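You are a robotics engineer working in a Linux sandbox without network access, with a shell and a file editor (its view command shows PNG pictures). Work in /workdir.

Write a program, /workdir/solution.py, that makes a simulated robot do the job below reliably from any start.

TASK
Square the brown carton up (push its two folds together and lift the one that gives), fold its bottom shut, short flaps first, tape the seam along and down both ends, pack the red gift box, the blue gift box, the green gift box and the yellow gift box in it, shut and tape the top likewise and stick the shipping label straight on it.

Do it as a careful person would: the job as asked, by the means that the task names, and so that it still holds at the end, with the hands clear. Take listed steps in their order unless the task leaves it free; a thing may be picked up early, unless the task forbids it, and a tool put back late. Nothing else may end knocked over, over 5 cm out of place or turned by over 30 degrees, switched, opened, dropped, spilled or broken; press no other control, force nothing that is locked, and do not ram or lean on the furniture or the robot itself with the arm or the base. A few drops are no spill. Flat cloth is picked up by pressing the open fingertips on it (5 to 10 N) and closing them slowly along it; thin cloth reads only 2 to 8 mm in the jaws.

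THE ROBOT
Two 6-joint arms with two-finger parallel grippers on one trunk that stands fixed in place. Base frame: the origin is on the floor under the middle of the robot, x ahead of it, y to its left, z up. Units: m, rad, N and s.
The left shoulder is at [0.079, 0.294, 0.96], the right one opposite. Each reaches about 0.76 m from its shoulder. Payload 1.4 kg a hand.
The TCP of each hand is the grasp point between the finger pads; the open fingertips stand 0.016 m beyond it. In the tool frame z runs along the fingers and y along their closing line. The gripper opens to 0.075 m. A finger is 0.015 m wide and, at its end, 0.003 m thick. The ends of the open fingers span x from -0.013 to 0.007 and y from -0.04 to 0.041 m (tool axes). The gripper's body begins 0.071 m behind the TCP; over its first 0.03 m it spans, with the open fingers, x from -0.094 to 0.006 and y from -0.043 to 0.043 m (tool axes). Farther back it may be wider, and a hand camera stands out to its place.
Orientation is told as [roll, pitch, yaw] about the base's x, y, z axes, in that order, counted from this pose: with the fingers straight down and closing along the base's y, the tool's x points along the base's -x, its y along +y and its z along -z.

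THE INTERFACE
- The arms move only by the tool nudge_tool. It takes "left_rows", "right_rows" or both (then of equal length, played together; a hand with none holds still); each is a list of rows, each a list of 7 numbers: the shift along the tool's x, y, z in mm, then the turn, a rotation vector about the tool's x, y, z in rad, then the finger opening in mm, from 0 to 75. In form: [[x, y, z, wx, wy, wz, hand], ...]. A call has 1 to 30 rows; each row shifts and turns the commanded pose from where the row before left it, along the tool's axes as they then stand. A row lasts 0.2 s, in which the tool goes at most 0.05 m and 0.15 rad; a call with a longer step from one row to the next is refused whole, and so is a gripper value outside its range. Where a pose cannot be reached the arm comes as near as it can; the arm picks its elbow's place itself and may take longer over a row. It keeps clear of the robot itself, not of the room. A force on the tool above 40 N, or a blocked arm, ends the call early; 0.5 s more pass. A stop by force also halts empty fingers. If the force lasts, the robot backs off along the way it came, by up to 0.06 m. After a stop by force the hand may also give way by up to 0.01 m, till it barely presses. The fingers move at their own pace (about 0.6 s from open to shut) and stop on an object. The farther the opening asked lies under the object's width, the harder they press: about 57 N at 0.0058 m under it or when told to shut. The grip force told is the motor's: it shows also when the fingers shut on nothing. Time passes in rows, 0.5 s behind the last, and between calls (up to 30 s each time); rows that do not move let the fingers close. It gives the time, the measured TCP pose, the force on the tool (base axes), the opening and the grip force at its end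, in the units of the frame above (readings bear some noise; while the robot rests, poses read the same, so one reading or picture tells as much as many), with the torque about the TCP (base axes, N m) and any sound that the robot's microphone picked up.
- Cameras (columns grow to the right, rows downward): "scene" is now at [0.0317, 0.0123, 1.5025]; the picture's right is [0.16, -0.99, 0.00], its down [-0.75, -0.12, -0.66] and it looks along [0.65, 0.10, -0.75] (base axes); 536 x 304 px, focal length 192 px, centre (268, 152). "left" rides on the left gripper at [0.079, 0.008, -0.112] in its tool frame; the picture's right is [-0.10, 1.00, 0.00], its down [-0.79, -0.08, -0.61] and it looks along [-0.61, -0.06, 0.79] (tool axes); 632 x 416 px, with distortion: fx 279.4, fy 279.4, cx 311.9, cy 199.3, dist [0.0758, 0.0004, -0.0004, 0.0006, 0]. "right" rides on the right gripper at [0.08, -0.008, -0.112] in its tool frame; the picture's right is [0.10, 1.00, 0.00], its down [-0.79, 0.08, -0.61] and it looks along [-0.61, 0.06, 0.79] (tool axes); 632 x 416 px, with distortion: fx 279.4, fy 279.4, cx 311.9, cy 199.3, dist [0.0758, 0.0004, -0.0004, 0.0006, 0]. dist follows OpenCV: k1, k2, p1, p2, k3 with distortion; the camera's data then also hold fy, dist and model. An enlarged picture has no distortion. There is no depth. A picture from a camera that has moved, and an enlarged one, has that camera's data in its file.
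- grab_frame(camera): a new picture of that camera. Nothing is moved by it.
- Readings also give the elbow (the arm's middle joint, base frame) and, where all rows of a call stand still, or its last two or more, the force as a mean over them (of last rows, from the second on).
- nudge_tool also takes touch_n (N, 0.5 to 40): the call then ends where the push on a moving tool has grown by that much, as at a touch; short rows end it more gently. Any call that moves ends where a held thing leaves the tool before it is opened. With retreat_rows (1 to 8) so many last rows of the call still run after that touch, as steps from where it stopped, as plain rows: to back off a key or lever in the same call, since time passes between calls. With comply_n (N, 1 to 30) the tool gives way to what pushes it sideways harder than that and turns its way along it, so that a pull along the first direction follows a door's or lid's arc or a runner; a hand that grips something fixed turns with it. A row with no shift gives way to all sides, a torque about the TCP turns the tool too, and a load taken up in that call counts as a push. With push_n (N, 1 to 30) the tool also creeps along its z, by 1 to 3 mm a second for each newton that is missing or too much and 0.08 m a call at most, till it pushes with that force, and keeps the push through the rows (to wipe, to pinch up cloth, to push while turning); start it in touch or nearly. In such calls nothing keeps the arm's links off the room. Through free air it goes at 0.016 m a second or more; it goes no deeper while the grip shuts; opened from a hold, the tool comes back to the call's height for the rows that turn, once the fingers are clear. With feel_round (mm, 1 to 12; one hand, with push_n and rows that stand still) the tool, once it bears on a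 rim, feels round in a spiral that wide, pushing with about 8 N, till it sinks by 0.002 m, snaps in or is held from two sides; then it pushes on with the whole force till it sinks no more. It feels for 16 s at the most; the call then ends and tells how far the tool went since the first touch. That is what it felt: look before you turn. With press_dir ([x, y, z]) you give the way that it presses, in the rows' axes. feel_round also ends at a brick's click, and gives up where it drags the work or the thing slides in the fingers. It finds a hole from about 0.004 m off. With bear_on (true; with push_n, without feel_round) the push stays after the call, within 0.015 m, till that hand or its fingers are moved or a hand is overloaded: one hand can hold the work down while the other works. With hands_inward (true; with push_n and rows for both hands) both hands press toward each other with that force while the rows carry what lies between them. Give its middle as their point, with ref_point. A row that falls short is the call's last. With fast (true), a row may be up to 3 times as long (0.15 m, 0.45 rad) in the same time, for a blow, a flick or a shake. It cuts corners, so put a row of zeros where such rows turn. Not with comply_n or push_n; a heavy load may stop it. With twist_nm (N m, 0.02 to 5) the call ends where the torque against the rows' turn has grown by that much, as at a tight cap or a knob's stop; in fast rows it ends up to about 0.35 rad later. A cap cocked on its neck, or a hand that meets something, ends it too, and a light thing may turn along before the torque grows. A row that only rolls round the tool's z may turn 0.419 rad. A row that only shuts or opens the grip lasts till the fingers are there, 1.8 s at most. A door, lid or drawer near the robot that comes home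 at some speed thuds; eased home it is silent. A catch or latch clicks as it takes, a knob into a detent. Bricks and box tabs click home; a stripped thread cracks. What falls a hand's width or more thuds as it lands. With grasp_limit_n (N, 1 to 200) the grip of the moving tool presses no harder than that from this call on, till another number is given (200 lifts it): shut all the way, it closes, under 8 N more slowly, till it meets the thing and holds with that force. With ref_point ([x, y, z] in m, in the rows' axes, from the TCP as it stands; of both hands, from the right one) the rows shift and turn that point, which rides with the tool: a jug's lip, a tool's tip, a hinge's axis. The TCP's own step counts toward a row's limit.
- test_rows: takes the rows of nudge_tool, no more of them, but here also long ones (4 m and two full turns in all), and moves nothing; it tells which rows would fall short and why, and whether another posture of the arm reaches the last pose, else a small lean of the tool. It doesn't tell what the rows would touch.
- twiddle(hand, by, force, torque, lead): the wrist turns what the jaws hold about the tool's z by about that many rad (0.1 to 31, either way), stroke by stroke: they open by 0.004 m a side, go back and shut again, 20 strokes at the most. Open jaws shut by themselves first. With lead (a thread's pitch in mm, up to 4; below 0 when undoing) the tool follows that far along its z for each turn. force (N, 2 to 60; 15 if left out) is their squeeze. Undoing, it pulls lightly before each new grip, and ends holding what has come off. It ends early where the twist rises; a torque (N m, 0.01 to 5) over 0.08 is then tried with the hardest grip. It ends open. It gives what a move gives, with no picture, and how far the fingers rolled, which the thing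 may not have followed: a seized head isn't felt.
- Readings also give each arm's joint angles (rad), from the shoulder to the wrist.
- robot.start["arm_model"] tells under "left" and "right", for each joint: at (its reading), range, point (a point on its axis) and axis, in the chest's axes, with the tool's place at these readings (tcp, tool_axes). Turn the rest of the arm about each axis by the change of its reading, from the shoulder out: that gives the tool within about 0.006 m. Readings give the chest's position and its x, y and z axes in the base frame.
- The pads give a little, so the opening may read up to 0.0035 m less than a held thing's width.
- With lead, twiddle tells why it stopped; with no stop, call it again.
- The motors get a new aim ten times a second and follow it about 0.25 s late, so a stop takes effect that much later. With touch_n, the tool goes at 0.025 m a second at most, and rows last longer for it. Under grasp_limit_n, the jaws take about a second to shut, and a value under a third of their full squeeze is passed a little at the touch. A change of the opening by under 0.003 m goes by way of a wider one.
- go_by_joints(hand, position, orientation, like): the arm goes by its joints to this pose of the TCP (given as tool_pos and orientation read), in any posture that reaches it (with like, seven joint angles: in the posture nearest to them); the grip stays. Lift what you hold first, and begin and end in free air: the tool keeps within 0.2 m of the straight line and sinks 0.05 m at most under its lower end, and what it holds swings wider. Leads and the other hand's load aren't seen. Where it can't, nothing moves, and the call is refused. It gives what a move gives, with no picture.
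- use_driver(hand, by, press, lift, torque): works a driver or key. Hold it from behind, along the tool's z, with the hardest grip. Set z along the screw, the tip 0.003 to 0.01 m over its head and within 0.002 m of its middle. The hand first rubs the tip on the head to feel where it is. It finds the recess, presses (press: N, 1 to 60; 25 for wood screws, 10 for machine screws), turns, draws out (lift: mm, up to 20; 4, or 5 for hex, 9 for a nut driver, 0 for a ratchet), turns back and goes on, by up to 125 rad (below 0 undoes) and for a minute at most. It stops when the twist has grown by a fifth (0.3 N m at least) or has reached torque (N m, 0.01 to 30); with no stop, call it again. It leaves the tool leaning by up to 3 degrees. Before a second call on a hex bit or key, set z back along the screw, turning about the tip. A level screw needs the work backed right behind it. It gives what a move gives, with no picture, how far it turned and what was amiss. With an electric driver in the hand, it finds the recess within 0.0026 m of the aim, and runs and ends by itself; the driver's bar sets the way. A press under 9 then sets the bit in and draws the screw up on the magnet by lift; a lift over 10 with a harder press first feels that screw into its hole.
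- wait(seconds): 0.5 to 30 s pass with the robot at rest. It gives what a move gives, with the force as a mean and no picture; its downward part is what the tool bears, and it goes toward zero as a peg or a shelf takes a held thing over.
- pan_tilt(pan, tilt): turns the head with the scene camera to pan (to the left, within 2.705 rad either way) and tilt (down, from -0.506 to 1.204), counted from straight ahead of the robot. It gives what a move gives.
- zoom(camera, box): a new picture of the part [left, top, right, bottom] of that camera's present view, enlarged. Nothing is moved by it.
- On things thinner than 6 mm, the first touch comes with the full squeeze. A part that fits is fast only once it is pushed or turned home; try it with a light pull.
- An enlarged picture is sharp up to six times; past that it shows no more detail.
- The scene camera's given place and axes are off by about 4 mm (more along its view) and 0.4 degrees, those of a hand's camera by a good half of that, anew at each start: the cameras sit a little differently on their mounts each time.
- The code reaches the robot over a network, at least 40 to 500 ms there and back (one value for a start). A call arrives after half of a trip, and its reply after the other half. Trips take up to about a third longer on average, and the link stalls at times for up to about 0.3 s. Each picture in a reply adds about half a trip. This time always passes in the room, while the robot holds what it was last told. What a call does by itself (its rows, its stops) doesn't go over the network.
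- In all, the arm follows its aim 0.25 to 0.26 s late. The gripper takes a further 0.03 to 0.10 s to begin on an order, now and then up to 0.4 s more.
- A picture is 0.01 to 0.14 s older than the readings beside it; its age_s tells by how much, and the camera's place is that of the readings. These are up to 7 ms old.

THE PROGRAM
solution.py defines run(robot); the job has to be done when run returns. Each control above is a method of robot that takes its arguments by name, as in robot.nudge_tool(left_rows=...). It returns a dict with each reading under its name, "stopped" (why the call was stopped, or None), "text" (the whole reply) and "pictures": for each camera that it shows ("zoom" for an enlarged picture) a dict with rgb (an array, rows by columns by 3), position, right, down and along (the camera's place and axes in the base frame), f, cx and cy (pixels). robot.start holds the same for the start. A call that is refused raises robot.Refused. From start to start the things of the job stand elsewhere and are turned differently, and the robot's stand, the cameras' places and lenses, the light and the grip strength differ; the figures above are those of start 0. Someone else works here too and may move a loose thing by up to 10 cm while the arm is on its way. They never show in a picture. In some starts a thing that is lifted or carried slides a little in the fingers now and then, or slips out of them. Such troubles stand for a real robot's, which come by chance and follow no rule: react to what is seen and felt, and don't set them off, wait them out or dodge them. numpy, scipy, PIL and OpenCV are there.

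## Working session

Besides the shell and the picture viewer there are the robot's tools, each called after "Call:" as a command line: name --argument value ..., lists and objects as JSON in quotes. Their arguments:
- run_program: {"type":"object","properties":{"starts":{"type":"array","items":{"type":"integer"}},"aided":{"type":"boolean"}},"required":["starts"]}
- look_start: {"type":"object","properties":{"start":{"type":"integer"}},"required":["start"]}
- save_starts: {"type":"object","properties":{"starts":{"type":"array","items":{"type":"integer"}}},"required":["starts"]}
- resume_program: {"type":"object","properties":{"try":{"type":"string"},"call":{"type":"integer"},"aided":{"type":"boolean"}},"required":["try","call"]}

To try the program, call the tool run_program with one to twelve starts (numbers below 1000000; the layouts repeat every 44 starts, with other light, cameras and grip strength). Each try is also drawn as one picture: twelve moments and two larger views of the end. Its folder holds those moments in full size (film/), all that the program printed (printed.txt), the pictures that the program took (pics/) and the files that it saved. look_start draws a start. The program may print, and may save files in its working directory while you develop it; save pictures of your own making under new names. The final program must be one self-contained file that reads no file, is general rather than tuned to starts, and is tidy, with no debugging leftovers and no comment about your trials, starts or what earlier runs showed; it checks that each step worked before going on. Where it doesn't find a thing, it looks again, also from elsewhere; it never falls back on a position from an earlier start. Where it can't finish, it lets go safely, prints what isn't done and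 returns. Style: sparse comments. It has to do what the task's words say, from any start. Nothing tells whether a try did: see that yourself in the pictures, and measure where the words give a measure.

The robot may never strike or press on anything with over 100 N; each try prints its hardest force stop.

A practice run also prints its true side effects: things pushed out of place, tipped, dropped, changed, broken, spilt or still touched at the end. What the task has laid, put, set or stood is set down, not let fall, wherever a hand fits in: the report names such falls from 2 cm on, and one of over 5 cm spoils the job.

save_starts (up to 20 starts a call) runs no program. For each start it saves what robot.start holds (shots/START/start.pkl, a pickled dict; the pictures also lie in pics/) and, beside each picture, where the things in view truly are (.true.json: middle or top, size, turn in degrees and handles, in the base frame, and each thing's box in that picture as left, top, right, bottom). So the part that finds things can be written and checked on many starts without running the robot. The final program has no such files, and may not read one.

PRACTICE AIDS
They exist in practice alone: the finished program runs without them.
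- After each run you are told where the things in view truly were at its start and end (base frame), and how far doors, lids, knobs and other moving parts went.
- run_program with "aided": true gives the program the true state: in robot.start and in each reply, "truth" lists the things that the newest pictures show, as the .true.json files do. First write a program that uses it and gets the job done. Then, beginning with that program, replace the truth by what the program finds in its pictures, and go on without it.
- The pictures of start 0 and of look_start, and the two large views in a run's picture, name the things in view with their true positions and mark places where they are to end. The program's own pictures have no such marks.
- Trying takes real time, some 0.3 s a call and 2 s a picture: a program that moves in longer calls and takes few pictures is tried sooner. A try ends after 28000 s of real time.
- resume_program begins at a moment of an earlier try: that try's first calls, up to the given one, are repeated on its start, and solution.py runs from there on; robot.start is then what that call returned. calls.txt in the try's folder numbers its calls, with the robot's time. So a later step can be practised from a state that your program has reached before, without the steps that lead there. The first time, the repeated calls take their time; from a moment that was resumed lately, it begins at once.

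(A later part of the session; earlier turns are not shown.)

View /workdir/m.png

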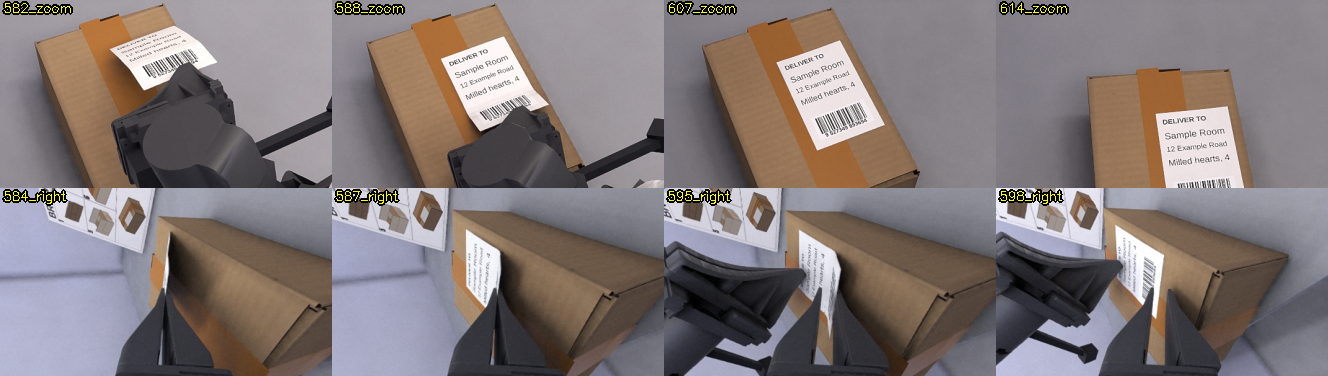

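```bash
cd /workdir && ls && ls src dev && wc -l src/*.py dev/debug.py && cat src/p1_geometry.py src/p2_motion.py
```

```text
dev
m.png
m2.png
pics
runs
shots
solution.py
src
start0
dev:
a1.py
a2.py
a3.py
a4.py
base0.py
c1.py
c10.py
c11.py
c12.py
c2.py
c3.py
c4.py
c5.py
c6.py
c7.py
c8.py
c9.py
core.py
debug.py
e1.py
e10.py
e11.py
e12.py
e13.py
e14.py
e15.py
e16.py
e2.py
e3.py
e4.py
e5.py
e6.py
e7.py
e8.py
e9.py
ec.py
fake.py
k1.py
k2.py
k3.py
k4.py
k5.py
kin.py
last.sh
lib.py
mk.sh
mont.py
n.sh
sim.py
sim.sh
sim2.py
sub.py
tools.py
x1.py
x2.py
x3.py
x4.py
x5.py
x6.py

src:
p1_geometry.py
p2_motion.py
p3_vision.py
p4_eyes.py
p5_job.py
p6_gifts.py
p7_fold.py
p8_tape.py
p8z_label.py
p9_job.py
  210 src/p1_geometry.py
  201 src/p2_motion.py
  202 src/p3_vision.py
  185 src/p4_eyes.py
  100 src/p5_job.py
  150 src/p6_gifts.py
  230 src/p7_fold.py
  148 src/p8_tape.py
   53 src/p8z_label.py
   10 src/p9_job.py
  133 dev/debug.py
 1622 total
"""Erects a carton, tapes its bottom, packs four gift boxes, tapes its top and labels it."""
import itertools

import cv2
import numpy as np
from scipy.ndimage import map_coordinates, median_filter
from scipy.optimize import least_squares
from scipy.spatial.transform import Rotation

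TABLE = 0.74
X, Y, Z = np.eye(3)
DOWN = np.diag([-1.0, 1.0, -1.0])
SIDE = {"left": 1.0, "right": -1.0}
rad, deg, norm = np.radians, np.degrees, np.linalg.norm


class Trouble(Exception):
    pass


# ---------------------------------------------------------------- geometry

def vec(*v):
    return np.array(v, float)


def unit(v):
    return np.asarray(v, float) / norm(v)


def sin(degrees):
    return np.sin(rad(degrees))


def cos(degrees):
    return np.cos(rad(degrees))


def wrap(degrees, period=360):
    return (degrees + period / 2) % period - period / 2


def turn(vector):
    return cv2.Rodrigues(np.array(vector, float))[0]


def turn_of(R):
    return Rotation.from_matrix(R).as_rotvec()


def rot(axis, degrees):
    return turn(unit(axis) * rad(degrees))


def axes(z, x):
    z = unit(z)
    x = unit(x - z * (z @ x))
    return np.column_stack([x, np.cross(z, x), z])


def pose(p=(0, 0, 0), R=np.eye(3)):
    T = np.eye(4)
    T[:3, :3], T[:3, 3] = R, p
    return T


def small(x):
    return pose(x[:3], turn(x[3:6]))


def level(x, y, z, yaw):
    return pose([x, y, z], rot(Z, yaw))


def yaw_of(T):
    return deg(np.arctan2(T[1, 0], T[0, 0]))


def inv(T):
    return pose(-T[:3, :3].T @ T[:3, 3], T[:3, :3].T)


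def apply(T, points):
    return np.asarray(points, float) @ T[:3, :3].T + T[:3, 3]


def shifted(T, d):
    return pose(T[:3, 3] + d, T[:3, :3])


def raised(T, height):
    return shifted(T, max(0.0, height - T[2, 3]) * Z)


def slid(T, x):
    """T moved on the table by x[0], x[1] and turned about its own origin by x[2] degrees."""
    return pose(T[:3, 3] + [x[0], x[1], 0], rot(Z, x[2]) @ T[:3, :3])


def apart(A, B):
    return norm(A[:3, 3] - B[:3, 3]), deg(norm(turn_of(A[:3, :3].T @ B[:3, :3])))


def blend(A, B, s):
    return pose(A[:3, 3] + s * (B[:3, 3] - A[:3, 3]), A[:3, :3] @ turn(turn_of(A[:3, :3].T @ B[:3, :3]) * s))


def block(low, high):
    return np.array(list(itertools.product(*zip(low, high))), float)


def grid(xs, ys, z=0.0, count=15):
    return np.array([[x, y, z] for x in np.linspace(*xs, count) for y in np.linspace(*ys, count)])


def drum(x, y, radius, low, high):
    return np.array([[x + radius * cos(a), y + radius * sin(a), z] for a in range(0, 360, 15) for z in (low, high)])


def both(f):
    return {side: f(side) for side in SIDE}


# ---------------------------------------------------------------- kinematics

LIMITS = np.array([[-2.583, 3.019], [-1.535, 2.059], [0.45, 3.054], [-1.535, 1.535], [0.035, 3.106], [-2.059, 2.059]])
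FINGERTIP = vec(-0.003, 0, 0.016)


def tip(p, R):
    """The TCP pose that puts the fingertips at p."""
    return pose(p, R) @ pose(-FINGERTIP)


def resting(p, R, jaw=0):
    """The TCP pose with the fingertips over p and their lowest corner at its height."""
    return shifted(tip(p, R), abs(R[2, :2]) @ [0.01, 0.003 + jaw / 2000] * Z)


def joints_for(side, T):
    s = SIDE[side]
    wrist = apply(T, [-0.044, 0, -0.1663]) - [0.06, 0.3 * s, 0.96]
    yaw = np.arctan2(wrist[1], wrist[0])
    M = turn(-yaw * Z) @ T[:3, :3] @ DOWN
    pitch, roll, spin = np.arctan2(M[0, 2], M[2, 2]), -np.arcsin(np.clip(M[1, 2], -1, 1)), np.arctan2(M[1, 0], M[1, 1])
    r = np.hypot(wrist[0], wrist[1]) - 0.02 + 0.074 * np.sin(pitch)
    h = wrist[2] + 0.074 * np.cos(pitch)
    d, a, b = np.hypot(r, h), 0.264, 0.2522
    bend = np.arccos(np.clip((d * d - a * a - b * b) / (2 * a * b), -1, 1))
    shoulder = np.arctan2(r, h) - np.arctan2(b * np.sin(bend), a + b * np.cos(bend))
    elbow = bend + 0.2402
    return vec(-s * yaw, shoulder, elbow, pitch + np.pi - shoulder - elbow, np.pi / 2 + s * roll, s * spin)


def links(side, q):
    """Frames of the upper arm, the forearm, the wrist and the TCP."""
    s = SIDE[side]
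    upper = pose([0.06, 0.3 * s, 0.96], turn(-s * q[0] * Z)) @ pose([0.02, 0, 0], turn(q[1] * Y))
    fore = upper @ pose([0, 0, 0.264], turn((q[2] - np.pi / 2) * Y))
    wrist = fore @ pose([0.245, 0, 0.06], turn((q[3] - np.pi / 2) * Y))
    hand = wrist @ pose([0, 0, -0.074], turn(s * (q[4] - np.pi / 2) * X) @ turn(s * q[5] * Z) @ DOWN)
    return upper, fore, wrist, hand @ pose([0.044, 0, 0.1663])


def fk(side, q):
    return links(side, q)[-1]


def jacobian(side, q):
    T = fk(side, q)
    changes = [(fk(side, q + d) - T) / 1e-5 for d in np.eye(6) * 1e-5]
    return np.array([np.r_[D[:3, 3], (D[:3, :3] @ T[:3, :3].T)[[2, 0, 1], [1, 2, 0]]] for D in changes]).T


def balls(T, *runs):
    """Rows of (x, y, z, radius) along straight runs, each given by its two ends and a count."""
    rows = np.concatenate([np.linspace(a, b, n) for a, b, n in runs]) / 1000
    return np.column_stack([apply(T, rows[:, :3]), rows[:, 3]])


def hand_balls(side, T, jaw):
    runs = [((-44, 0, -110, 34), (-44, 0, -200, 36), 4), ((-5, 0, -150, 9), (70, 8 * SIDE[side], -125, 9), 6),
            ((88, 8 * SIDE[side], -122, 16),) * 2 + (1,), ((-12, 0, -86, 20), (-76, 0, -86, 20), 3)]
    for s in (-1, 1):
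        y = s * jaw / 2
        runs += [((2, y + 2 * s, 11, 5), (-6, y + 13 * s, -62, 14), 6), ((-9, y + 2 * s, 11, 5), (-62, y + 9 * s, -62, 12), 7),
                 ((-12, 27 * s, -86, 20), (-76, 27 * s, -86, 20), 3)]
    return balls(T, *runs)


def arm_balls(side, T, jaw):
    upper, fore, wrist, _ = links(side, joints_for(side, T))
    return np.concatenate([hand_balls(side, T, jaw), balls(wrist, ((0, 0, 0, 42), (44, 0, -74, 46), 3)),
                           balls(fore, ((10, 0, 50, 46), (245, 0, 60, 36), 8)), balls(upper, ((0, 0, 0, 48), (0, 0, 264, 48), 7))])


def gap(a, b):
    return np.min(norm(a[:, None, :3] - b[:, :3], axis=-1) - a[:, 3:] - b[:, 3])


def room(spheres, blocks):
    """The least distance from spheres or points to blocks."""
    least = 1.0
    for corners in blocks:
        edges = corners[[4, 2, 1]] - corners[0]
        size = norm(edges, axis=1)
        d = abs((spheres[:, :3] - corners.mean(0)) @ (edges.T / size)) - size / 2
        least = min(least, np.min(norm(np.maximum(d, 0), axis=1) + np.minimum(d.max(1), 0) - spheres[:, 3:].sum(1)))
    return least


# ---------------------------------------------------------------- motion

STIFFNESS = vec(80, 80, 80, 10, 10, 10)
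FRICTION = vec(6.5, 7, 7, 24, 19, 15) / 1000
PLAY = 0.002
TRUNK = [block((-0.2, -0.41, 0), (0.15, 0.41, 0.89)), block((-0.1, -0.06, 0), (0.07, 0.06, 0.96))]
RIGHT_SHOULDER = block((0, -0.36, 0.89), (0.12, -0.24, 1))


class Arm:
    """Turns wanted poses and pushes into commands for soft joints with friction, play and false zeros."""

    def __init__(self, side, reading):
        self.side = side
        self.base, self.offset = np.eye(4), np.zeros(6)
        self.q, self.slack = np.zeros(6), np.zeros(6)
        self.jaw = 75.0
        self.bear()
        self.take(reading)
        self.rebase()

    def bear(self, weight=0.0, weight_at=FINGERTIP, push_at=FINGERTIP):
        self.weight, self.weight_at, self.push_at = weight, weight_at, push_at

    def take(self, reading):
        R = Rotation.from_euler("xyz", reading[self.side + "_orientation"]).as_matrix() @ DOWN
        self.told = pose(reading[self.side + "_tool_pos"], R)
        q = joints_for(self.side, self.told)
        self.q, self.slack = q, np.clip(self.slack + self.q - q, -PLAY, PLAY)
        self.force = np.array(reading[self.side + "_wrist_force"])
        self.width = reading[self.side + "_width"] * 1000

    @property
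    def at(self):
        return self.base @ fk(self.side, self.q + self.slack + self.offset)

    @property
    def end(self):
        return apply(self.at, self.push_at)

    @property
    def miss(self):
        return self.end - apply(self.goal, self.push_at)

    def joints(self, T):
        return joints_for(self.side, inv(self.base) @ T) - self.offset

    def margin(self, *poses):
        q = np.array([self.joints(T) for T in poses])
        camera_off_trunk = room(np.array([apply(T, [0.09, 0, -0.122]) for T in poses]), TRUNK) - 0.033
        return min(np.min(q - LIMITS[:, 0]), np.min(LIMITS[:, 1] - q), 6 * camera_off_trunk)

    def eased(self, T, spare=0.1):
        """The pose itself, or the least pitched one with the same fingertip place that the arm can take."""
        across = turn(-SIDE[self.side] * self.joints(T)[0] * Z) @ Y
        for angle in sorted(range(-70, 41, 2), key=abs):
            other = tip(apply(T, FINGERTIP), rot(across, angle) @ T[:3, :3])
            if self.margin(other) > spare:
                return other
        return T

    def rebase(self, slack=True):
        self.command, self.goal = self.told if slack else self.aim(self.q, self.push), self.at
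        if slack:
            self.lead, self.push = np.zeros(6), np.zeros(3)

    def give(self, q, push):
        R = fk(self.side, q)[:3, :3]
        lift = self.weight * Z
        wrench = np.r_[push + lift, np.cross(R @ self.push_at, push) + np.cross(R @ self.weight_at, lift)]
        return jacobian(self.side, q).T @ wrench / STIFFNESS if wrench.any() else np.zeros(6)

    def aim(self, q, push):
        """The command for these joint angles. The friction of shoulder and elbow grows with what they bear."""
        upper, *frames = links(self.side, q)
        reach = np.array([(T - upper)[:3, 3] for T in frames]) @ np.cross(upper[:3, 1], Z)
        give = self.give(q, push)
        borne = vec(0, reach @ [0.15, 0.19, 0.07] - give[1], 0.07 - give[2], 0, 0, 0)
        return fk(self.side, np.clip(q + give + self.lead * (FRICTION + 0.19 * abs(borne)), LIMITS[:, 0] + 0.01, LIMITS[:, 1] - 0.01))

    def row(self, T, push, relax=False):
        q = self.joints(T)
        step = q - self.joints(self.goal)
        self.lead = np.zeros(6) if relax else np.clip(self.lead + np.clip(step / 0.003, -0.7, 0.7), -1, 1)
        d = inv(self.command) @ self.aim(q, push)
        d = blend(np.eye(4), d, 1 / max(1.0, norm(d[:3, 3]) / 0.049, norm(turn_of(d[:3, :3])) / 0.148))
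        self.command, self.goal, self.push = self.command @ d, T, push
        return [*(d[:3, 3] * 1000).tolist(), *turn_of(d[:3, :3]).tolist(), self.jaw]


def as_paths(left, right):
    return {s: [p] if isinstance(p, np.ndarray) else list(p) for s, p in zip(SIDE, (left, right)) if p is not None}


class Body:
    def __init__(self, robot):
        self.robot = robot
        self.arms = both(lambda s: Arm(s, robot.start))
        self.left, self.right = self.arms.values()
        self.heard, self.wall = "", 0.48

    def send(self, rows, **options):
        count = len(next(iter(rows.values())))
        size = int(np.ceil(count / np.ceil(count / 30)))
        for k in range(0, count, size):
            reply = self.robot.nudge_tool(**{s + "_rows": r[k:k + size] for s, r in rows.items()}, **options)
            self.heard += " ".join(line for line in reply["text"].split("\n") if line.startswith("heard"))
            for arm in self.arms.values():
                arm.take(reply)
            if reply["stopped"] or "out of reach" in reply["text"]:
                slack = "is now the measured" in reply["text"]
                for s in SIDE if slack else rows:
                    self.arms[s].rebase(slack)
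                return False
        return True

    def move(self, left=None, right=None, speed=0.1, spin=30, jaw=None, push=None, rest=0, exact=False, **options):
        """Runs one or both hands through their poses, each pushing (N, base axes) as given for them."""
        paths = as_paths(left, right)
        steps = {s: [self.arms[s].goal] for s in paths}
        pushes = {s: [self.arms[s].push] for s in paths}
        for k in range(max(map(len, paths.values()))):
            legs = {s: (steps[s][-1], p[min(k, len(p) - 1)]) for s, p in paths.items()}
            wanted = {s: np.atleast_2d((push or {}).get(s, np.zeros(3)))[:k + 1][-1] for s in paths}
            seconds = max(max(*np.divide(apart(*legs[s]), (speed, spin)), norm(wanted[s] - pushes[s][-1]) / 18) for s in paths)
            n = max(1, int(np.ceil(seconds / 0.2 - 1e-6)))
            for s in paths:
                steps[s] += [blend(*legs[s], (i + 1) / n) for i in range(n)]
                pushes[s] += list(np.linspace(pushes[s][-1], wanted[s], n + 1)[1:])
        for s in paths:
            if self.arms[s].margin(*steps[s]) < min(0, self.arms[s].margin(steps[s][0])) - 0.05:
                raise Trouble(f"the {s} hand cannot reach its work")
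        rows = {}
        for s in paths:
            arm = self.arms[s]
            if jaw is not None:
                arm.jaw = float(jaw[s] if isinstance(jaw, dict) else jaw)
            rows[s] = [arm.row(T, f) for T, f in zip(steps[s][1:], pushes[s][1:])]
            rows[s] += [arm.row(arm.goal, arm.push) for _ in range(rest + 2 * exact)]
            if exact:
                rows[s].append(arm.row(arm.goal, arm.push, relax=True))
        return self.send(rows, **options)

    def rub(self, press, left=None, right=None, drag=0.6, tolerance=0.004, **options):
        """Moves hands that press down on something, making up at each pose for what friction has held them back."""
        paths = as_paths(left, right)
        count = len(next(iter(paths.values())))
        lead = {s: (self.arms[s].at - p[0])[2, 3] * Z for s, p in paths.items()}
        pull = {}
        for k in range(count + 2):
            goals = {s: p[min(k, count - 1)] for s, p in paths.items()}
            for s in paths if k < count else ():
                way = (goals[s] - self.arms[s].at)[:3, 3] * [1, 1, 0]
                pull[s] = drag * way / max(norm(way), 0.008)
            if not self.move(**{s: shifted(goals[s], lead[s]) for s in paths}, push={s: press * (pull[s] - Z) for s in paths}, **options):
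                return
            misses = {s: self.arms[s].end - apply(goals[s], self.arms[s].push_at) for s in paths}
            lead = {s: np.r_[np.clip(lead[s][:2] - 0.8 * misses[s][:2], -0.04, 0.04), max(misses[s][2], 0)] for s in paths}
            if k >= count - 1 and max(norm(miss[:2]) for miss in misses.values()) < tolerance:
                return

    def swing(self, left=None, right=None, speed=0.2, **options):
        """Free travel: the TCP goes straight from pose to pose while the wrist joints turn evenly."""
        paths = as_paths(left, right)
        steps = {s: [self.arms[s].goal] for s in paths}
        for k in range(max(map(len, paths.values()))):
            legs = {s: (steps[s][-1], p[min(k, len(p) - 1)]) for s, p in paths.items()}
            ends = {s: [joints_for(s, T) for T in legs[s]] for s in paths}
            n = 1 + int(max(max(norm(ends[s][1] - ends[s][0]) / 0.13, apart(*legs[s])[0] / speed / 0.18) for s in paths))
            for s, t in itertools.product(paths, np.linspace(0, 1, n + 1)[1:]):
                by_joints = fk(s, ends[s][0] + t * (ends[s][1] - ends[s][0]))
                straight = pose(blend(*legs[s], t)[:3, 3], by_joints[:3, :3])
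                spare = min(0.06, self.arms[s].margin(*legs[s]))
                steps[s].append(legs[s][1] if t == 1 else self.arms[s].eased(self.off_wall(s, straight), spare))
        return self.move(**{s: p[1:] for s, p in steps.items()}, speed=speed, spin=41, **options)

    def off_wall(self, side, T):
        return shifted(T, min(0, self.wall - 0.012 - max(hand_balls(side, T, 75) @ [0, 1, 0, 1])) * Y)

    def hop(self, height, left=None, right=None, **options):
        """Free travel by way of a height."""
        ways = {s: [self.arms[s].eased(raised(T, height)) for T in (self.arms[s].goal, p[0])] + p for s, p in as_paths(left, right).items()}
        return self.swing(**ways, **options)

    def settle(self, *sides, tolerance=0.002):
        for _ in range(2):
            rows = {}
            for s in sides:
                arm = self.arms[s]
                if norm(arm.miss) > tolerance:
                    arm.lead = np.clip((arm.joints(arm.goal) - arm.q) / 0.003, -1, 1)
                    rows[s] = [arm.row(arm.goal, arm.push, relax=k == 3) for k in range(4)]
            if rows:
                self.send(rows)

    def grip(self, side, jaw, **options):
        self.arms[side].jaw = float(jaw)
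        self.send({side: [[0.0] * 6 + [float(jaw)]] * 3}, **options)
        return self.arms[side].width
```

```bash
cd /workdir && cat src/p3_vision.py src/p4_eyes.py
```

```text
# ---------------------------------------------------------------- vision

TINTS = {"card": (29, 14, 0.2), "tape": (31, 11, 0.55), "red": (-4, 16, 0.3), "yellow": (53, 11, 0.3),
         "green": (138, 40, 0.22), "blue": (221, 20, 0.33)}


def white_of(rgb):
    pixels = rgb[::4, ::4].reshape(-1, 3).astype(float)
    pixels = pixels[(pixels.min(1) > 0.68 * pixels.max(1)) & (pixels.max(1) < 250) & (pixels.mean(1) > 60)]
    return np.median(pixels / pixels.mean(1, keepdims=True), 0) if len(pixels) > 50 else np.ones(3)


def sample(image, px):
    return map_coordinates(image, [px[..., 1] - 0.5, px[..., 0] - 0.5], order=1, mode="nearest", output=float)


def fill(image, px, value=1):
    hull = cv2.convexHull(np.clip(px, -3000, 3000).astype(np.float32))
    cv2.fillConvexPoly(image, np.round((hull - 0.5) * 8).astype(np.int32), value, shift=3)


def patches(mask):
    found = cv2.findContours(mask, cv2.RETR_EXTERNAL, cv2.CHAIN_APPROX_NONE)[0]
    return [contour for contour in sorted(found, key=cv2.contourArea, reverse=True) if len(contour) > 11]


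class View:
    """A picture without distortion or colour cast, with its camera and the pixels that the arms hide."""

    def __init__(self, picture, white):
        R = Rotation.from_matrix(np.column_stack([picture[k] for k in ("right", "down", "along")])).as_matrix()
        self.T = pose(picture["position"], R)
        self.focal, self.centre = vec(picture["f"], picture.get("fy", picture["f"])), vec(picture["cx"], picture["cy"])
        self.rgb = (picture["rgb"] / white).astype(np.float32)
        self.hidden = self.blank()
        if "dist" in picture:
            K = np.array([[self.focal[0], 0, self.centre[0]], [0, self.focal[1], self.centre[1]], [0, 0, 1]])
            grid = cv2.initUndistortRectifyMap(K, vec(*picture["dist"]), None, K, self.rgb.shape[1::-1], cv2.CV_32FC1)
            self.rgb = cv2.remap(self.rgb, *grid, cv2.INTER_LINEAR, borderMode=cv2.BORDER_REPLICATE)
            self.hidden = cv2.remap(self.hidden, *grid, cv2.INTER_NEAREST, borderValue=1)
        self.rgb = cv2.GaussianBlur(self.rgb, (0, 0), 0.6)

    def blank(self):
        return np.zeros(self.rgb.shape[:2], np.uint8)

    def project(self, points):
        p = apply(inv(self.T), points)
        return p[..., :2] / np.maximum(p[..., 2:], 0.01) * self.focal + self.centre

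    def on_level(self, px, z):
        xy = (np.asarray(px, float) - self.centre) / self.focal
        ray = np.concatenate([xy, np.ones_like(xy[..., :1])], -1) @ self.T[:3, :3].T
        return self.T[:3, 3] + ray * (z - self.T[2, 3]) / np.minimum(ray[..., 2:], -0.01)

    def shows(self, px):
        return (px > 8).all(-1) & (px < vec(*self.rgb.shape[1::-1]) - 8).all(-1) & (sample(self.hidden, px) == 0)

    def hide(self, spheres):
        for p, radius, px in zip(apply(inv(self.T), spheres[:, :3]), spheres[:, 3], self.project(spheres[:, :3])):
            if p[2] > 0.04:
                cv2.circle(self.hidden, (int(px[0]), int(px[1])), int(self.focal[0] * (radius + 0.004) / p[2]), 1, -1)

    def tint(self, name):
        *manner, colour = name.split()
        hue, saturation, value = cv2.split(cv2.cvtColor(self.rgb, cv2.COLOR_RGB2HSV))
        if colour == "paper":
            mask = (saturation < 0.2) & (value > np.percentile(value, (50, 99.7)).mean())
        else:
            middle, spread, least = TINTS[colour]
            saturation *= 1 + 0.8 * ("faint" in manner)
            mask = (abs(wrap(hue - middle)) < spread) & (saturation > least) & (saturation * value > (22 if colour == "blue" else 12))
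        if "lit" in manner and mask.any():
            mask &= value > 0.62 * np.median(value[mask])
        mask = mask.astype(np.uint8)
        if "whole" in manner:
            for contour in patches(cv2.dilate(mask, None, iterations=3)):
                cv2.fillConvexPoly(mask, cv2.convexHull(contour), 1)
            mask = cv2.erode(mask, None, iterations=3)
        return mask

    def blobs(self, name, z, least=1):
        """The patches of a colour, largest first, each as its outline on the level z."""
        mask = cv2.morphologyEx(self.tint(name), cv2.MORPH_OPEN, cv2.getStructuringElement(cv2.MORPH_ELLIPSE, (least, least)))
        return [self.on_level(contour[:, 0] + 0.5, z) for contour in patches(mask)]

    def cover(self, parts):
        image = self.blank()
        for part in parts:
            fill(image, self.project(part))
        return image

    def outline(self, parts):
        """Visible points on the outline of convex parts, as weights of their corners, with outward normals."""
        corners = np.concatenate(parts)
        px, weights, normals, first = self.project(corners), [], [], 0
        for part in parts:
            ring = first + cv2.convexHull(px[first:first + len(part)].astype(np.float32), returnPoints=False)[:, 0]
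            first += len(part)
            for i, j in zip(ring, np.roll(ring, -1)):
                n = min(int(norm(px[j] - px[i]) / 6 + 0.4), 60)
                for t in (np.arange(n) + 0.5) / max(n, 1):
                    weights.append(np.bincount([i, j], [1 - t, t], len(corners)))
                    normals.append(unit(px[j] - px[i])[::-1] * [1, -1])
        weights, normals = np.reshape(weights, (-1, len(corners))), np.reshape(normals, (-1, 2))
        at = self.project(weights @ corners)
        cover = self.cover(parts)
        keep = self.shows(at) & (sample(cover, at + 2 * normals) + sample(cover, at + 6 * normals) < 0.5)
        return weights[keep], normals[keep], at[keep]

    def match(self, parts, mask, reach):
        """Pairs outline points with the nearest place where the colour ends."""
        weights, normals, at = self.outline(parts)
        steps = np.arange(-reach - 3, reach + 3.1, 0.25)
        lines = at[:, None] + normals[:, None] * steps[:, None]
        inside = sample(mask, lines)
        colour = np.stack([sample(self.rgb[..., k], lines) for k in range(3)], -1)
        change = norm(colour[:, 9:-15] - colour[:, 15:-9], axis=-1) * (inside[:, :-24] - inside[:, 24:] > 0.5)
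        change *= self.shows(lines[:, 24:]) * (1 - 0.3 * (steps[12:-12] / (reach + 6)) ** 2)
        found = change.max(1) > 6
        return weights[found], normals[found], (at + normals * steps[12 + change.argmax(1), None])[found], len(at)


def fit(targets, shape, spread, reaches=(14, 7, 3)):
    """Fits x so that, for each (view, colour) of targets, the convex parts in shape(x) end where that colour does.

    Gives x and the share of the outlines that agrees."""
    x, masks = np.zeros(len(spread)), [view.tint(name) for view, name in targets]

    def misses(x):
        return np.concatenate([np.sum((view.project(w @ np.concatenate(parts)) - to) * n, 1)
                               for (view, _), parts, (w, n, to, _) in zip(targets, shape(x), pairs)])

    def cost(x):
        off = misses(x) / scale
        return np.r_[np.sign(off) * np.sqrt(np.log1p(off * off)) * 0.4, x / spread]

    for reach in reaches:
        scale = reach / 3
        pairs = [view.match(parts, mask, reach) for (view, _), parts, mask in zip(targets, shape(x), masks)]
        x = least_squares(cost, x, x_scale=spread, max_nfev=12).x
    return x, np.sum(abs(misses(x)) < 2) / max(sum(p[3] for p in pairs), 20)


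def fit_on_table(view, model, T, reaches=(14, 7, 3)):
    """Slides and turns a model, given as convex parts by colour, from the pose T onto its picture."""
    x, share = fit([(view, name) for name in model], lambda x: placed(model, slid(T, x)), vec(0.03, 0.03, 15), reaches)
    return slid(T, x), share


def placed(model, T):
    return [[apply(T, part) for part in parts] for parts in model.values()]


def rectangle(points, z):
    """Pose (x along the longer side) and size of the least rectangle round level points."""
    (x, y), (a, b), yaw = cv2.minAreaRect(points[:, :2].astype(np.float32))
    return level(x, y, z, wrap(yaw + 90 * (a < b), 180)), vec(max(a, b), min(a, b))


# ---------------------------------------------------------------- shapes

BOARD, FLAP = 0.0035, 0.0755
HALF = vec(0.11, 0.075)
HINGE = (0.042, 0.0455)
GIFT = vec(0.08, 0.056, 0.032)
GIFT_BLOCK = block(-GIFT / 2, GIFT / 2)
COLOURS = ("red", "blue", "green", "yellow")
LABEL = block((-0.057, -0.038, 0), (0.057, 0.038, 0))
LABEL_HEIGHT = TABLE + 0.075
FEEDER = block((-0.057, -0.06, -0.075), (0.085, 0.06, 0))
GUN_HEIGHT = TABLE + 0.029
ROLL, ROLLER = vec(0.037, 0.0085, 0.024), vec(0.1415, -0.0505, 0)
HANDLE = block((-0.151, -0.0285, -0.0135), (-0.023, -0.0075, 0.0135))
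GUN = {"red": [HANDLE], "card": [drum(*ROLL[:2], 0.054, -ROLL[2], ROLL[2])]}
TAPE_RUN = np.array([[x, y, z] for x, y in ((0.085, 0.005), (0.133, -0.059), (0.15, -0.045)) for z in (-ROLL[2], ROLL[2])])
GUN_BLOCKS = np.array([HANDLE, block((-0.03, -0.046, -0.029), (0.091, 0.063, 0.029)), block((0.09, -0.063, -0.029), (0.155, -0.02, 0.029))])
FLAT_BLOCK = block((-0.122, -0.185, 0), (0.122, 0.185, 0.03))
OPEN, SHUT = vec(0, 0, 0, 0), vec(90, 90, 90, 90)


def carton_parts(upper=OPEN, lower=OPEN, corner=90):
    """Four walls, four upper and four lower flaps, each in the order +x, +y, -x, -y. The seam runs along x."""
    slant = HALF[1] * vec(cos(corner), sin(corner), 0)
    walls, flaps = [], {1: [], -1: []}
    for k, (middle, along) in enumerate(((HALF[0] * X, slant), (slant, -X), (-HALF[0] * X, -slant), (-slant, X))):
        frame, half, hinge = pose(middle, axes(Z, along)) @ pose(-BOARD / 2 * Y), HALF[1 - k % 2], HINGE[k % 2]
        walls.append(apply(frame, block((-half, -BOARD / 2, -hinge), (half, BOARD / 2, hinge))))
        for end, angles in ((1, upper), (-1, lower)):
            flap = block((0.003 - half, -BOARD / 2, 0), (half - 0.003, BOARD / 2, end * FLAP))
            flaps[end].append(apply(frame @ pose(end * hinge * Z, rot(X, -end * angles[k])), flap))
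    return np.array(walls + flaps[1] + flaps[-1])


def sheet(half, y0, z0, y1, z1):
    return np.array([[x, y, z] for x in (-half, half) for y, z in ((y0, z0), (y1, z1))]) / 1000


# The upper faces of the flat carton, from the table under its middle; its slots lie toward +y.
FLAT = np.array([sheet(121.5, -182, 12.3, 32, 12.3), sheet(45.5, -185, 12.3, 35, 12.3), sheet(118, 32, 12.3, 182, 7),
                 sheet(42, 35, 12.3, 185, 7), sheet(121.5, 32, 3.5, 182, 3.5)])


# ---------------------------------------------------------------- finding things

def best(fits, least):
    T, share = max(fits, key=lambda found: found[1], default=(None, 0))
    return T if share >= least else None


def near_robot(p):
    return 0.1 < p[0] < 0.9 and abs(p[1]) < 0.75


def flat_in(view):
    fits = []
    for blob in view.blobs("card", TABLE + 0.008, 15)[:4]:
        T, size = rectangle(blob, TABLE)
        if size[0] > 0.3 and 0.17 < size[1] < 0.4:
            T = slid(T, (0, 0, 90))
            fits.append(fit_on_table(view, {"lit card": FLAT}, T))
    T = best(fits, 0.3)
    if T is None:
        return None

    def slots(T):
        lines = [[(x, y, 0.012) for x in (-0.11, -0.09, -0.07, 0.07, 0.09, 0.11)] for y in np.linspace(0.02, 0.05, 31)]
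        light = sample(view.rgb[..., 0], view.project(apply(T, lines))).mean(1)
        return light.min() / np.median(light)

    return best([fit_on_table(view, {"lit card": FLAT}, min(T, slid(T, (0, 0, 180)), key=slots))], 0.45)


def carton_in(view, T, upper, lower):
    """The squared carton near the pose T: its pose, its corner angle and the angles of its upper flaps."""
    def tried(T):
        shape = lambda x: [apply(slid(T, x), carton_parts(upper + x[4:], lower, 90 + x[3]))]
        x, share = fit([(view, "card")], shape, vec(0.03, 0.03, 15, 8, 6, 6, 6, 6), (30, 16, 8, 4))
        return (slid(T, x), 90 + x[3], upper + x[4:]), share

    fits = [tried(T)]
    if fits[0][1] < 0.75:
        for blob in view.blobs("card", T[2, 3], 15)[:1]:
            model = view.on_level(patches(view.cover(apply(T, carton_parts(upper, lower))))[0][:, 0], T[2, 3])
            fits += [tried(slid(T, (*(blob.mean(0) - model.mean(0))[:2], a))) for a in (0, -20, 20)]
    return best(fits, 0.55)


def gift_in(view, colour, floor=TABLE, where=lambda T: True):
    fits = []
    for name in ("whole " + colour, "whole faint " + colour):
        for blob in view.blobs(name, floor + GIFT[2] / 2)[:5]:
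            T, size = rectangle(blob, floor + GIFT[2] / 2)
            if 0.05 < size[0] < 0.15 and 0.03 < size[1] < 0.12 and near_robot(T[:3, 3]) and where(T):
                reach = np.clip(0.014 * view.focal[0] / apart(T, view.T)[0], 4, 24)
                fits += [fit_on_table(view, {name: [GIFT_BLOCK]}, slid(T, (0, 0, a)), (reach, reach, reach / 2, 3)) for a in (0, 45, 90, 135)]
    return best(fits, 0.55)


def gun_in(view):
    fits, red = [], [rectangle(blob, GUN_HEIGHT) for blob in view.blobs("red", GUN_HEIGHT + ROLL[2])[:8]]
    for (hub, size), (handle, length) in itertools.permutations(red, 2):
        d = (hub - handle)[:3, 3]
        if 0.06 < size[1] <= size[0] < 0.09 and length[0] > 0.09 and 0.1 < norm(d) < 0.18:
            T = level(*hub[:3, 3], deg(np.arctan2(d[1], d[0])) - 8) @ pose(-ROLL * [1, 1, 0])
            fits.append(fit_on_table(view, GUN, T))
    return best(fits, 0.35)


def held_gun_in(view, T, grasp):
    model = {"red": GUN["red"], "card": GUN["card"], "tape": GUN["card"] + [drum(*ROLLER[:2], 0.0125, -ROLL[2], ROLL[2]), TAPE_RUN]}
    moved = lambda x: T @ pose(grasp) @ small(x) @ pose(-grasp)
    x, share = fit([(view, name) for name in model], lambda x: placed(model, moved(x)), vec(0.002, 0.001, 0.003, 0.01, 0.04, 0.007), (16, 12, 7, 3))
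    return best([(moved(x), share)], 0.2)


def label_in(view):
    def barcode(T):
        return sample(view.rgb[..., 1], view.project(apply(T, grid((-0.044, -0.028), (-0.022, 0.022))))).mean()

    fits = []
    for blob in view.blobs("paper", LABEL_HEIGHT)[:10]:
        T, size = rectangle(blob, LABEL_HEIGHT)
        if norm(size - [0.114, 0.076]) < 0.03:
            fits.append(fit_on_table(view, {"whole paper": [LABEL]}, min(T, slid(T, (0, 0, 180)), key=barcode), (7, 3)))
    return best(fits, 0.6)


def leaflet_in(view, known):
    """The leaflet as a list of at most one block. Its drawings are the only brown that belongs to no known thing."""
    drawings = [blob for blob in view.blobs("card", TABLE, 3) if 0.5 < blob[:, 0].min() < 1.2 and abs(blob[:, 1].mean()) < 0.5
                and room(blob.mean(0)[None], known) > 0.05]
    if len(drawings) < 2:
        return []
    x, y, _ = np.concatenate(drawings).T
    return [apply(pose([x.min() - 0.035, y.mean(), TABLE], rot(Y, 25)), block((0, -0.26, 0), (0.05, 0.26, 0.3)))]


def table_edges_in(view, things):
    """The x of the table's front edge and the y of its left one: the first long straight steps beyond the things on it."""
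    def first_step(xs, ys, axis):
        points = np.stack(np.broadcast_arrays(*np.meshgrid(xs, ys, indexing="ij"), TABLE), -1).swapaxes(0, axis)
        colour = np.stack([sample(view.rgb[..., k], view.project(points)) for k in range(3)], -1)
        change = np.median(colour[4:] - colour[:-4], axis=1)
        sharp = norm(change - median_filter(change, (17, 1)), axis=1)
        return points[2 + np.argmax(sharp >= min(0.6 * sharp.max(), 6)), 0, axis]

    front = first_step(np.arange(things[:, 0].min() - 0.01, 0.15, -0.003), np.linspace(0.15, 0.45, 80), 0)
    return front, first_step(np.linspace(front, 0.55, 80), np.arange(max(0.42, things[:, 1].max()), 0.76, 0.003), 1)


def camera_mount(side):
    s = SIDE[side]
    return pose([0.0795, 0.008 * s, -0.112], axes(vec(-0.61, -0.06 * s, 0.79), vec(-0.1 * s, 1, 0)))


def viewpoints(arm, middle, other_arm, count=9):
    """Postures, as unlike each other as may be, in which a hand's camera looks at a point of the table."""
    s, mount, pool = SIDE[arm.side], camera_mount(arm.side), []
    for yaw, lean, pitch, far in itertools.product((-30, 0, 45, 90, 120), (0, 20, 40), (0, 20, 40), (0.26, 0.32, 0.38, 0.44)):
        T = pose(middle, rot(X, -s * lean) @ rot(Y, -pitch) @ rot(Z, -s * yaw) @ DOWN) @ pose(-apply(mount, far * unit([0, -0.25, 1])))
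        if arm.margin(T) > 0.12 and (T @ mount)[2, 3] > TABLE + 0.5 * far:
            spheres = arm_balls(arm.side, T, 75)
            x, y, z, r = spheres.T
            if min(z - r) > TABLE + 0.1 and max(x + r) < 0.6 and max(s * y + r) < 0.45 and min(x[:40]) > 0.13 and gap(spheres, other_arm) > 0.06:
                pool.append((arm.joints(T) * [2, 2, 1.5, 1, 1, 0.7], T))
    chosen = pool[:1]
    while len(chosen) < min(count, len(pool)):
        chosen.append(max(pool, key=lambda a: min(norm(a[0] - b[0]) for b in chosen)))
    return [T for _, T in sorted(chosen, key=lambda a: -a[0][5])]


class Eyes:
    def __init__(self, robot, body):
        self.robot, self.body = robot, body
        self.white = {name: white_of(picture["rgb"]) for name, picture in robot.start["pictures"].items()}
        self.error = {name: np.eye(4) for name in self.white}
        self.scene = None

    def view(self, picture, camera):
        view = View(picture, self.white[camera])
        if camera in SIDE:
            arm = self.body.arms[camera]
            view.q, view.mount = arm.q + arm.slack, inv(arm.told) @ view.T
            view.T = arm.at @ view.mount
        view.T = view.T @ self.error[camera]
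        for side, arm in self.body.arms.items():
            view.hide(arm_balls(side, arm.at, arm.width))
        return view

    def look(self, camera="scene"):
        return self.view(self.robot.grab_frame(camera=camera)["pictures"][camera], camera)

    def face(self, pan=0.0, tilt=1.0):
        self.robot.pan_tilt(pan=pan, tilt=tilt)
        self.scene = self.look()

    def zoom(self, points, border=0.05):
        size = vec(*self.scene.rgb.shape[1::-1])
        px = self.scene.project(np.reshape(points, (-1, 1, 3)) + block((-border, -border, 0), (border, border, 0)))
        low, high = px.min((0, 1)), px.max((0, 1))
        half = size / 2 * np.clip(np.max((high - low) / size), 1 / 6, 1)
        middle = np.clip((low + high) / 2, half, size - half)
        reply = self.robot.zoom(camera="scene", box=[*(middle - half).tolist(), *(middle + half).tolist()])
        return self.view(reply["pictures"]["zoom"], "scene")

    def calibrate_head(self, view, flat):
        """The flat carton's known size tells how the head camera really sits. Gives the carton's pose."""
        spread = vec(0.004, 0.004, 0.008, 0.007, 0.007, 0.007, 0.03, 0.03, 5)
        shape = lambda x: [apply(view.T @ inv(view.T @ small(x)) @ slid(flat, x[6:]), FLAT)]
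        x, _ = fit([(view, "lit card")], shape, spread, (5, 3))
        self.error["scene"] = self.error["scene"] @ small(x)
        return slid(flat, x[6:])

    def calibrate_arm(self, arm, views, flat):
        """Finds an arm's joint zeros, base and camera mount from its own pictures of the flat carton."""
        shoulder = pose([0.06, 0.3 * SIDE[arm.side], 0.96])
        base = lambda x: shoulder @ small(x[6:]) @ inv(shoulder)
        camera = lambda view, x: base(x) @ fk(arm.side, view.q + x[:6]) @ view.mount @ small(x[12:])
        spread = np.repeat([0.015, 0.04, 0.008, 0.015, 0.0015, 0.003], 3)
        x, share = fit([(view, "lit card") for view in views],
                       lambda x: [apply(view.T @ inv(camera(view, x)) @ flat, FLAT) for view in views], spread, (40, 30, 16, 8, 4, 3))
        if share > 0.6:
            arm.offset, arm.base, self.error[arm.side] = x[:6], base(x), small(x[12:])
            arm.goal = arm.at
        return share > 0.6
```

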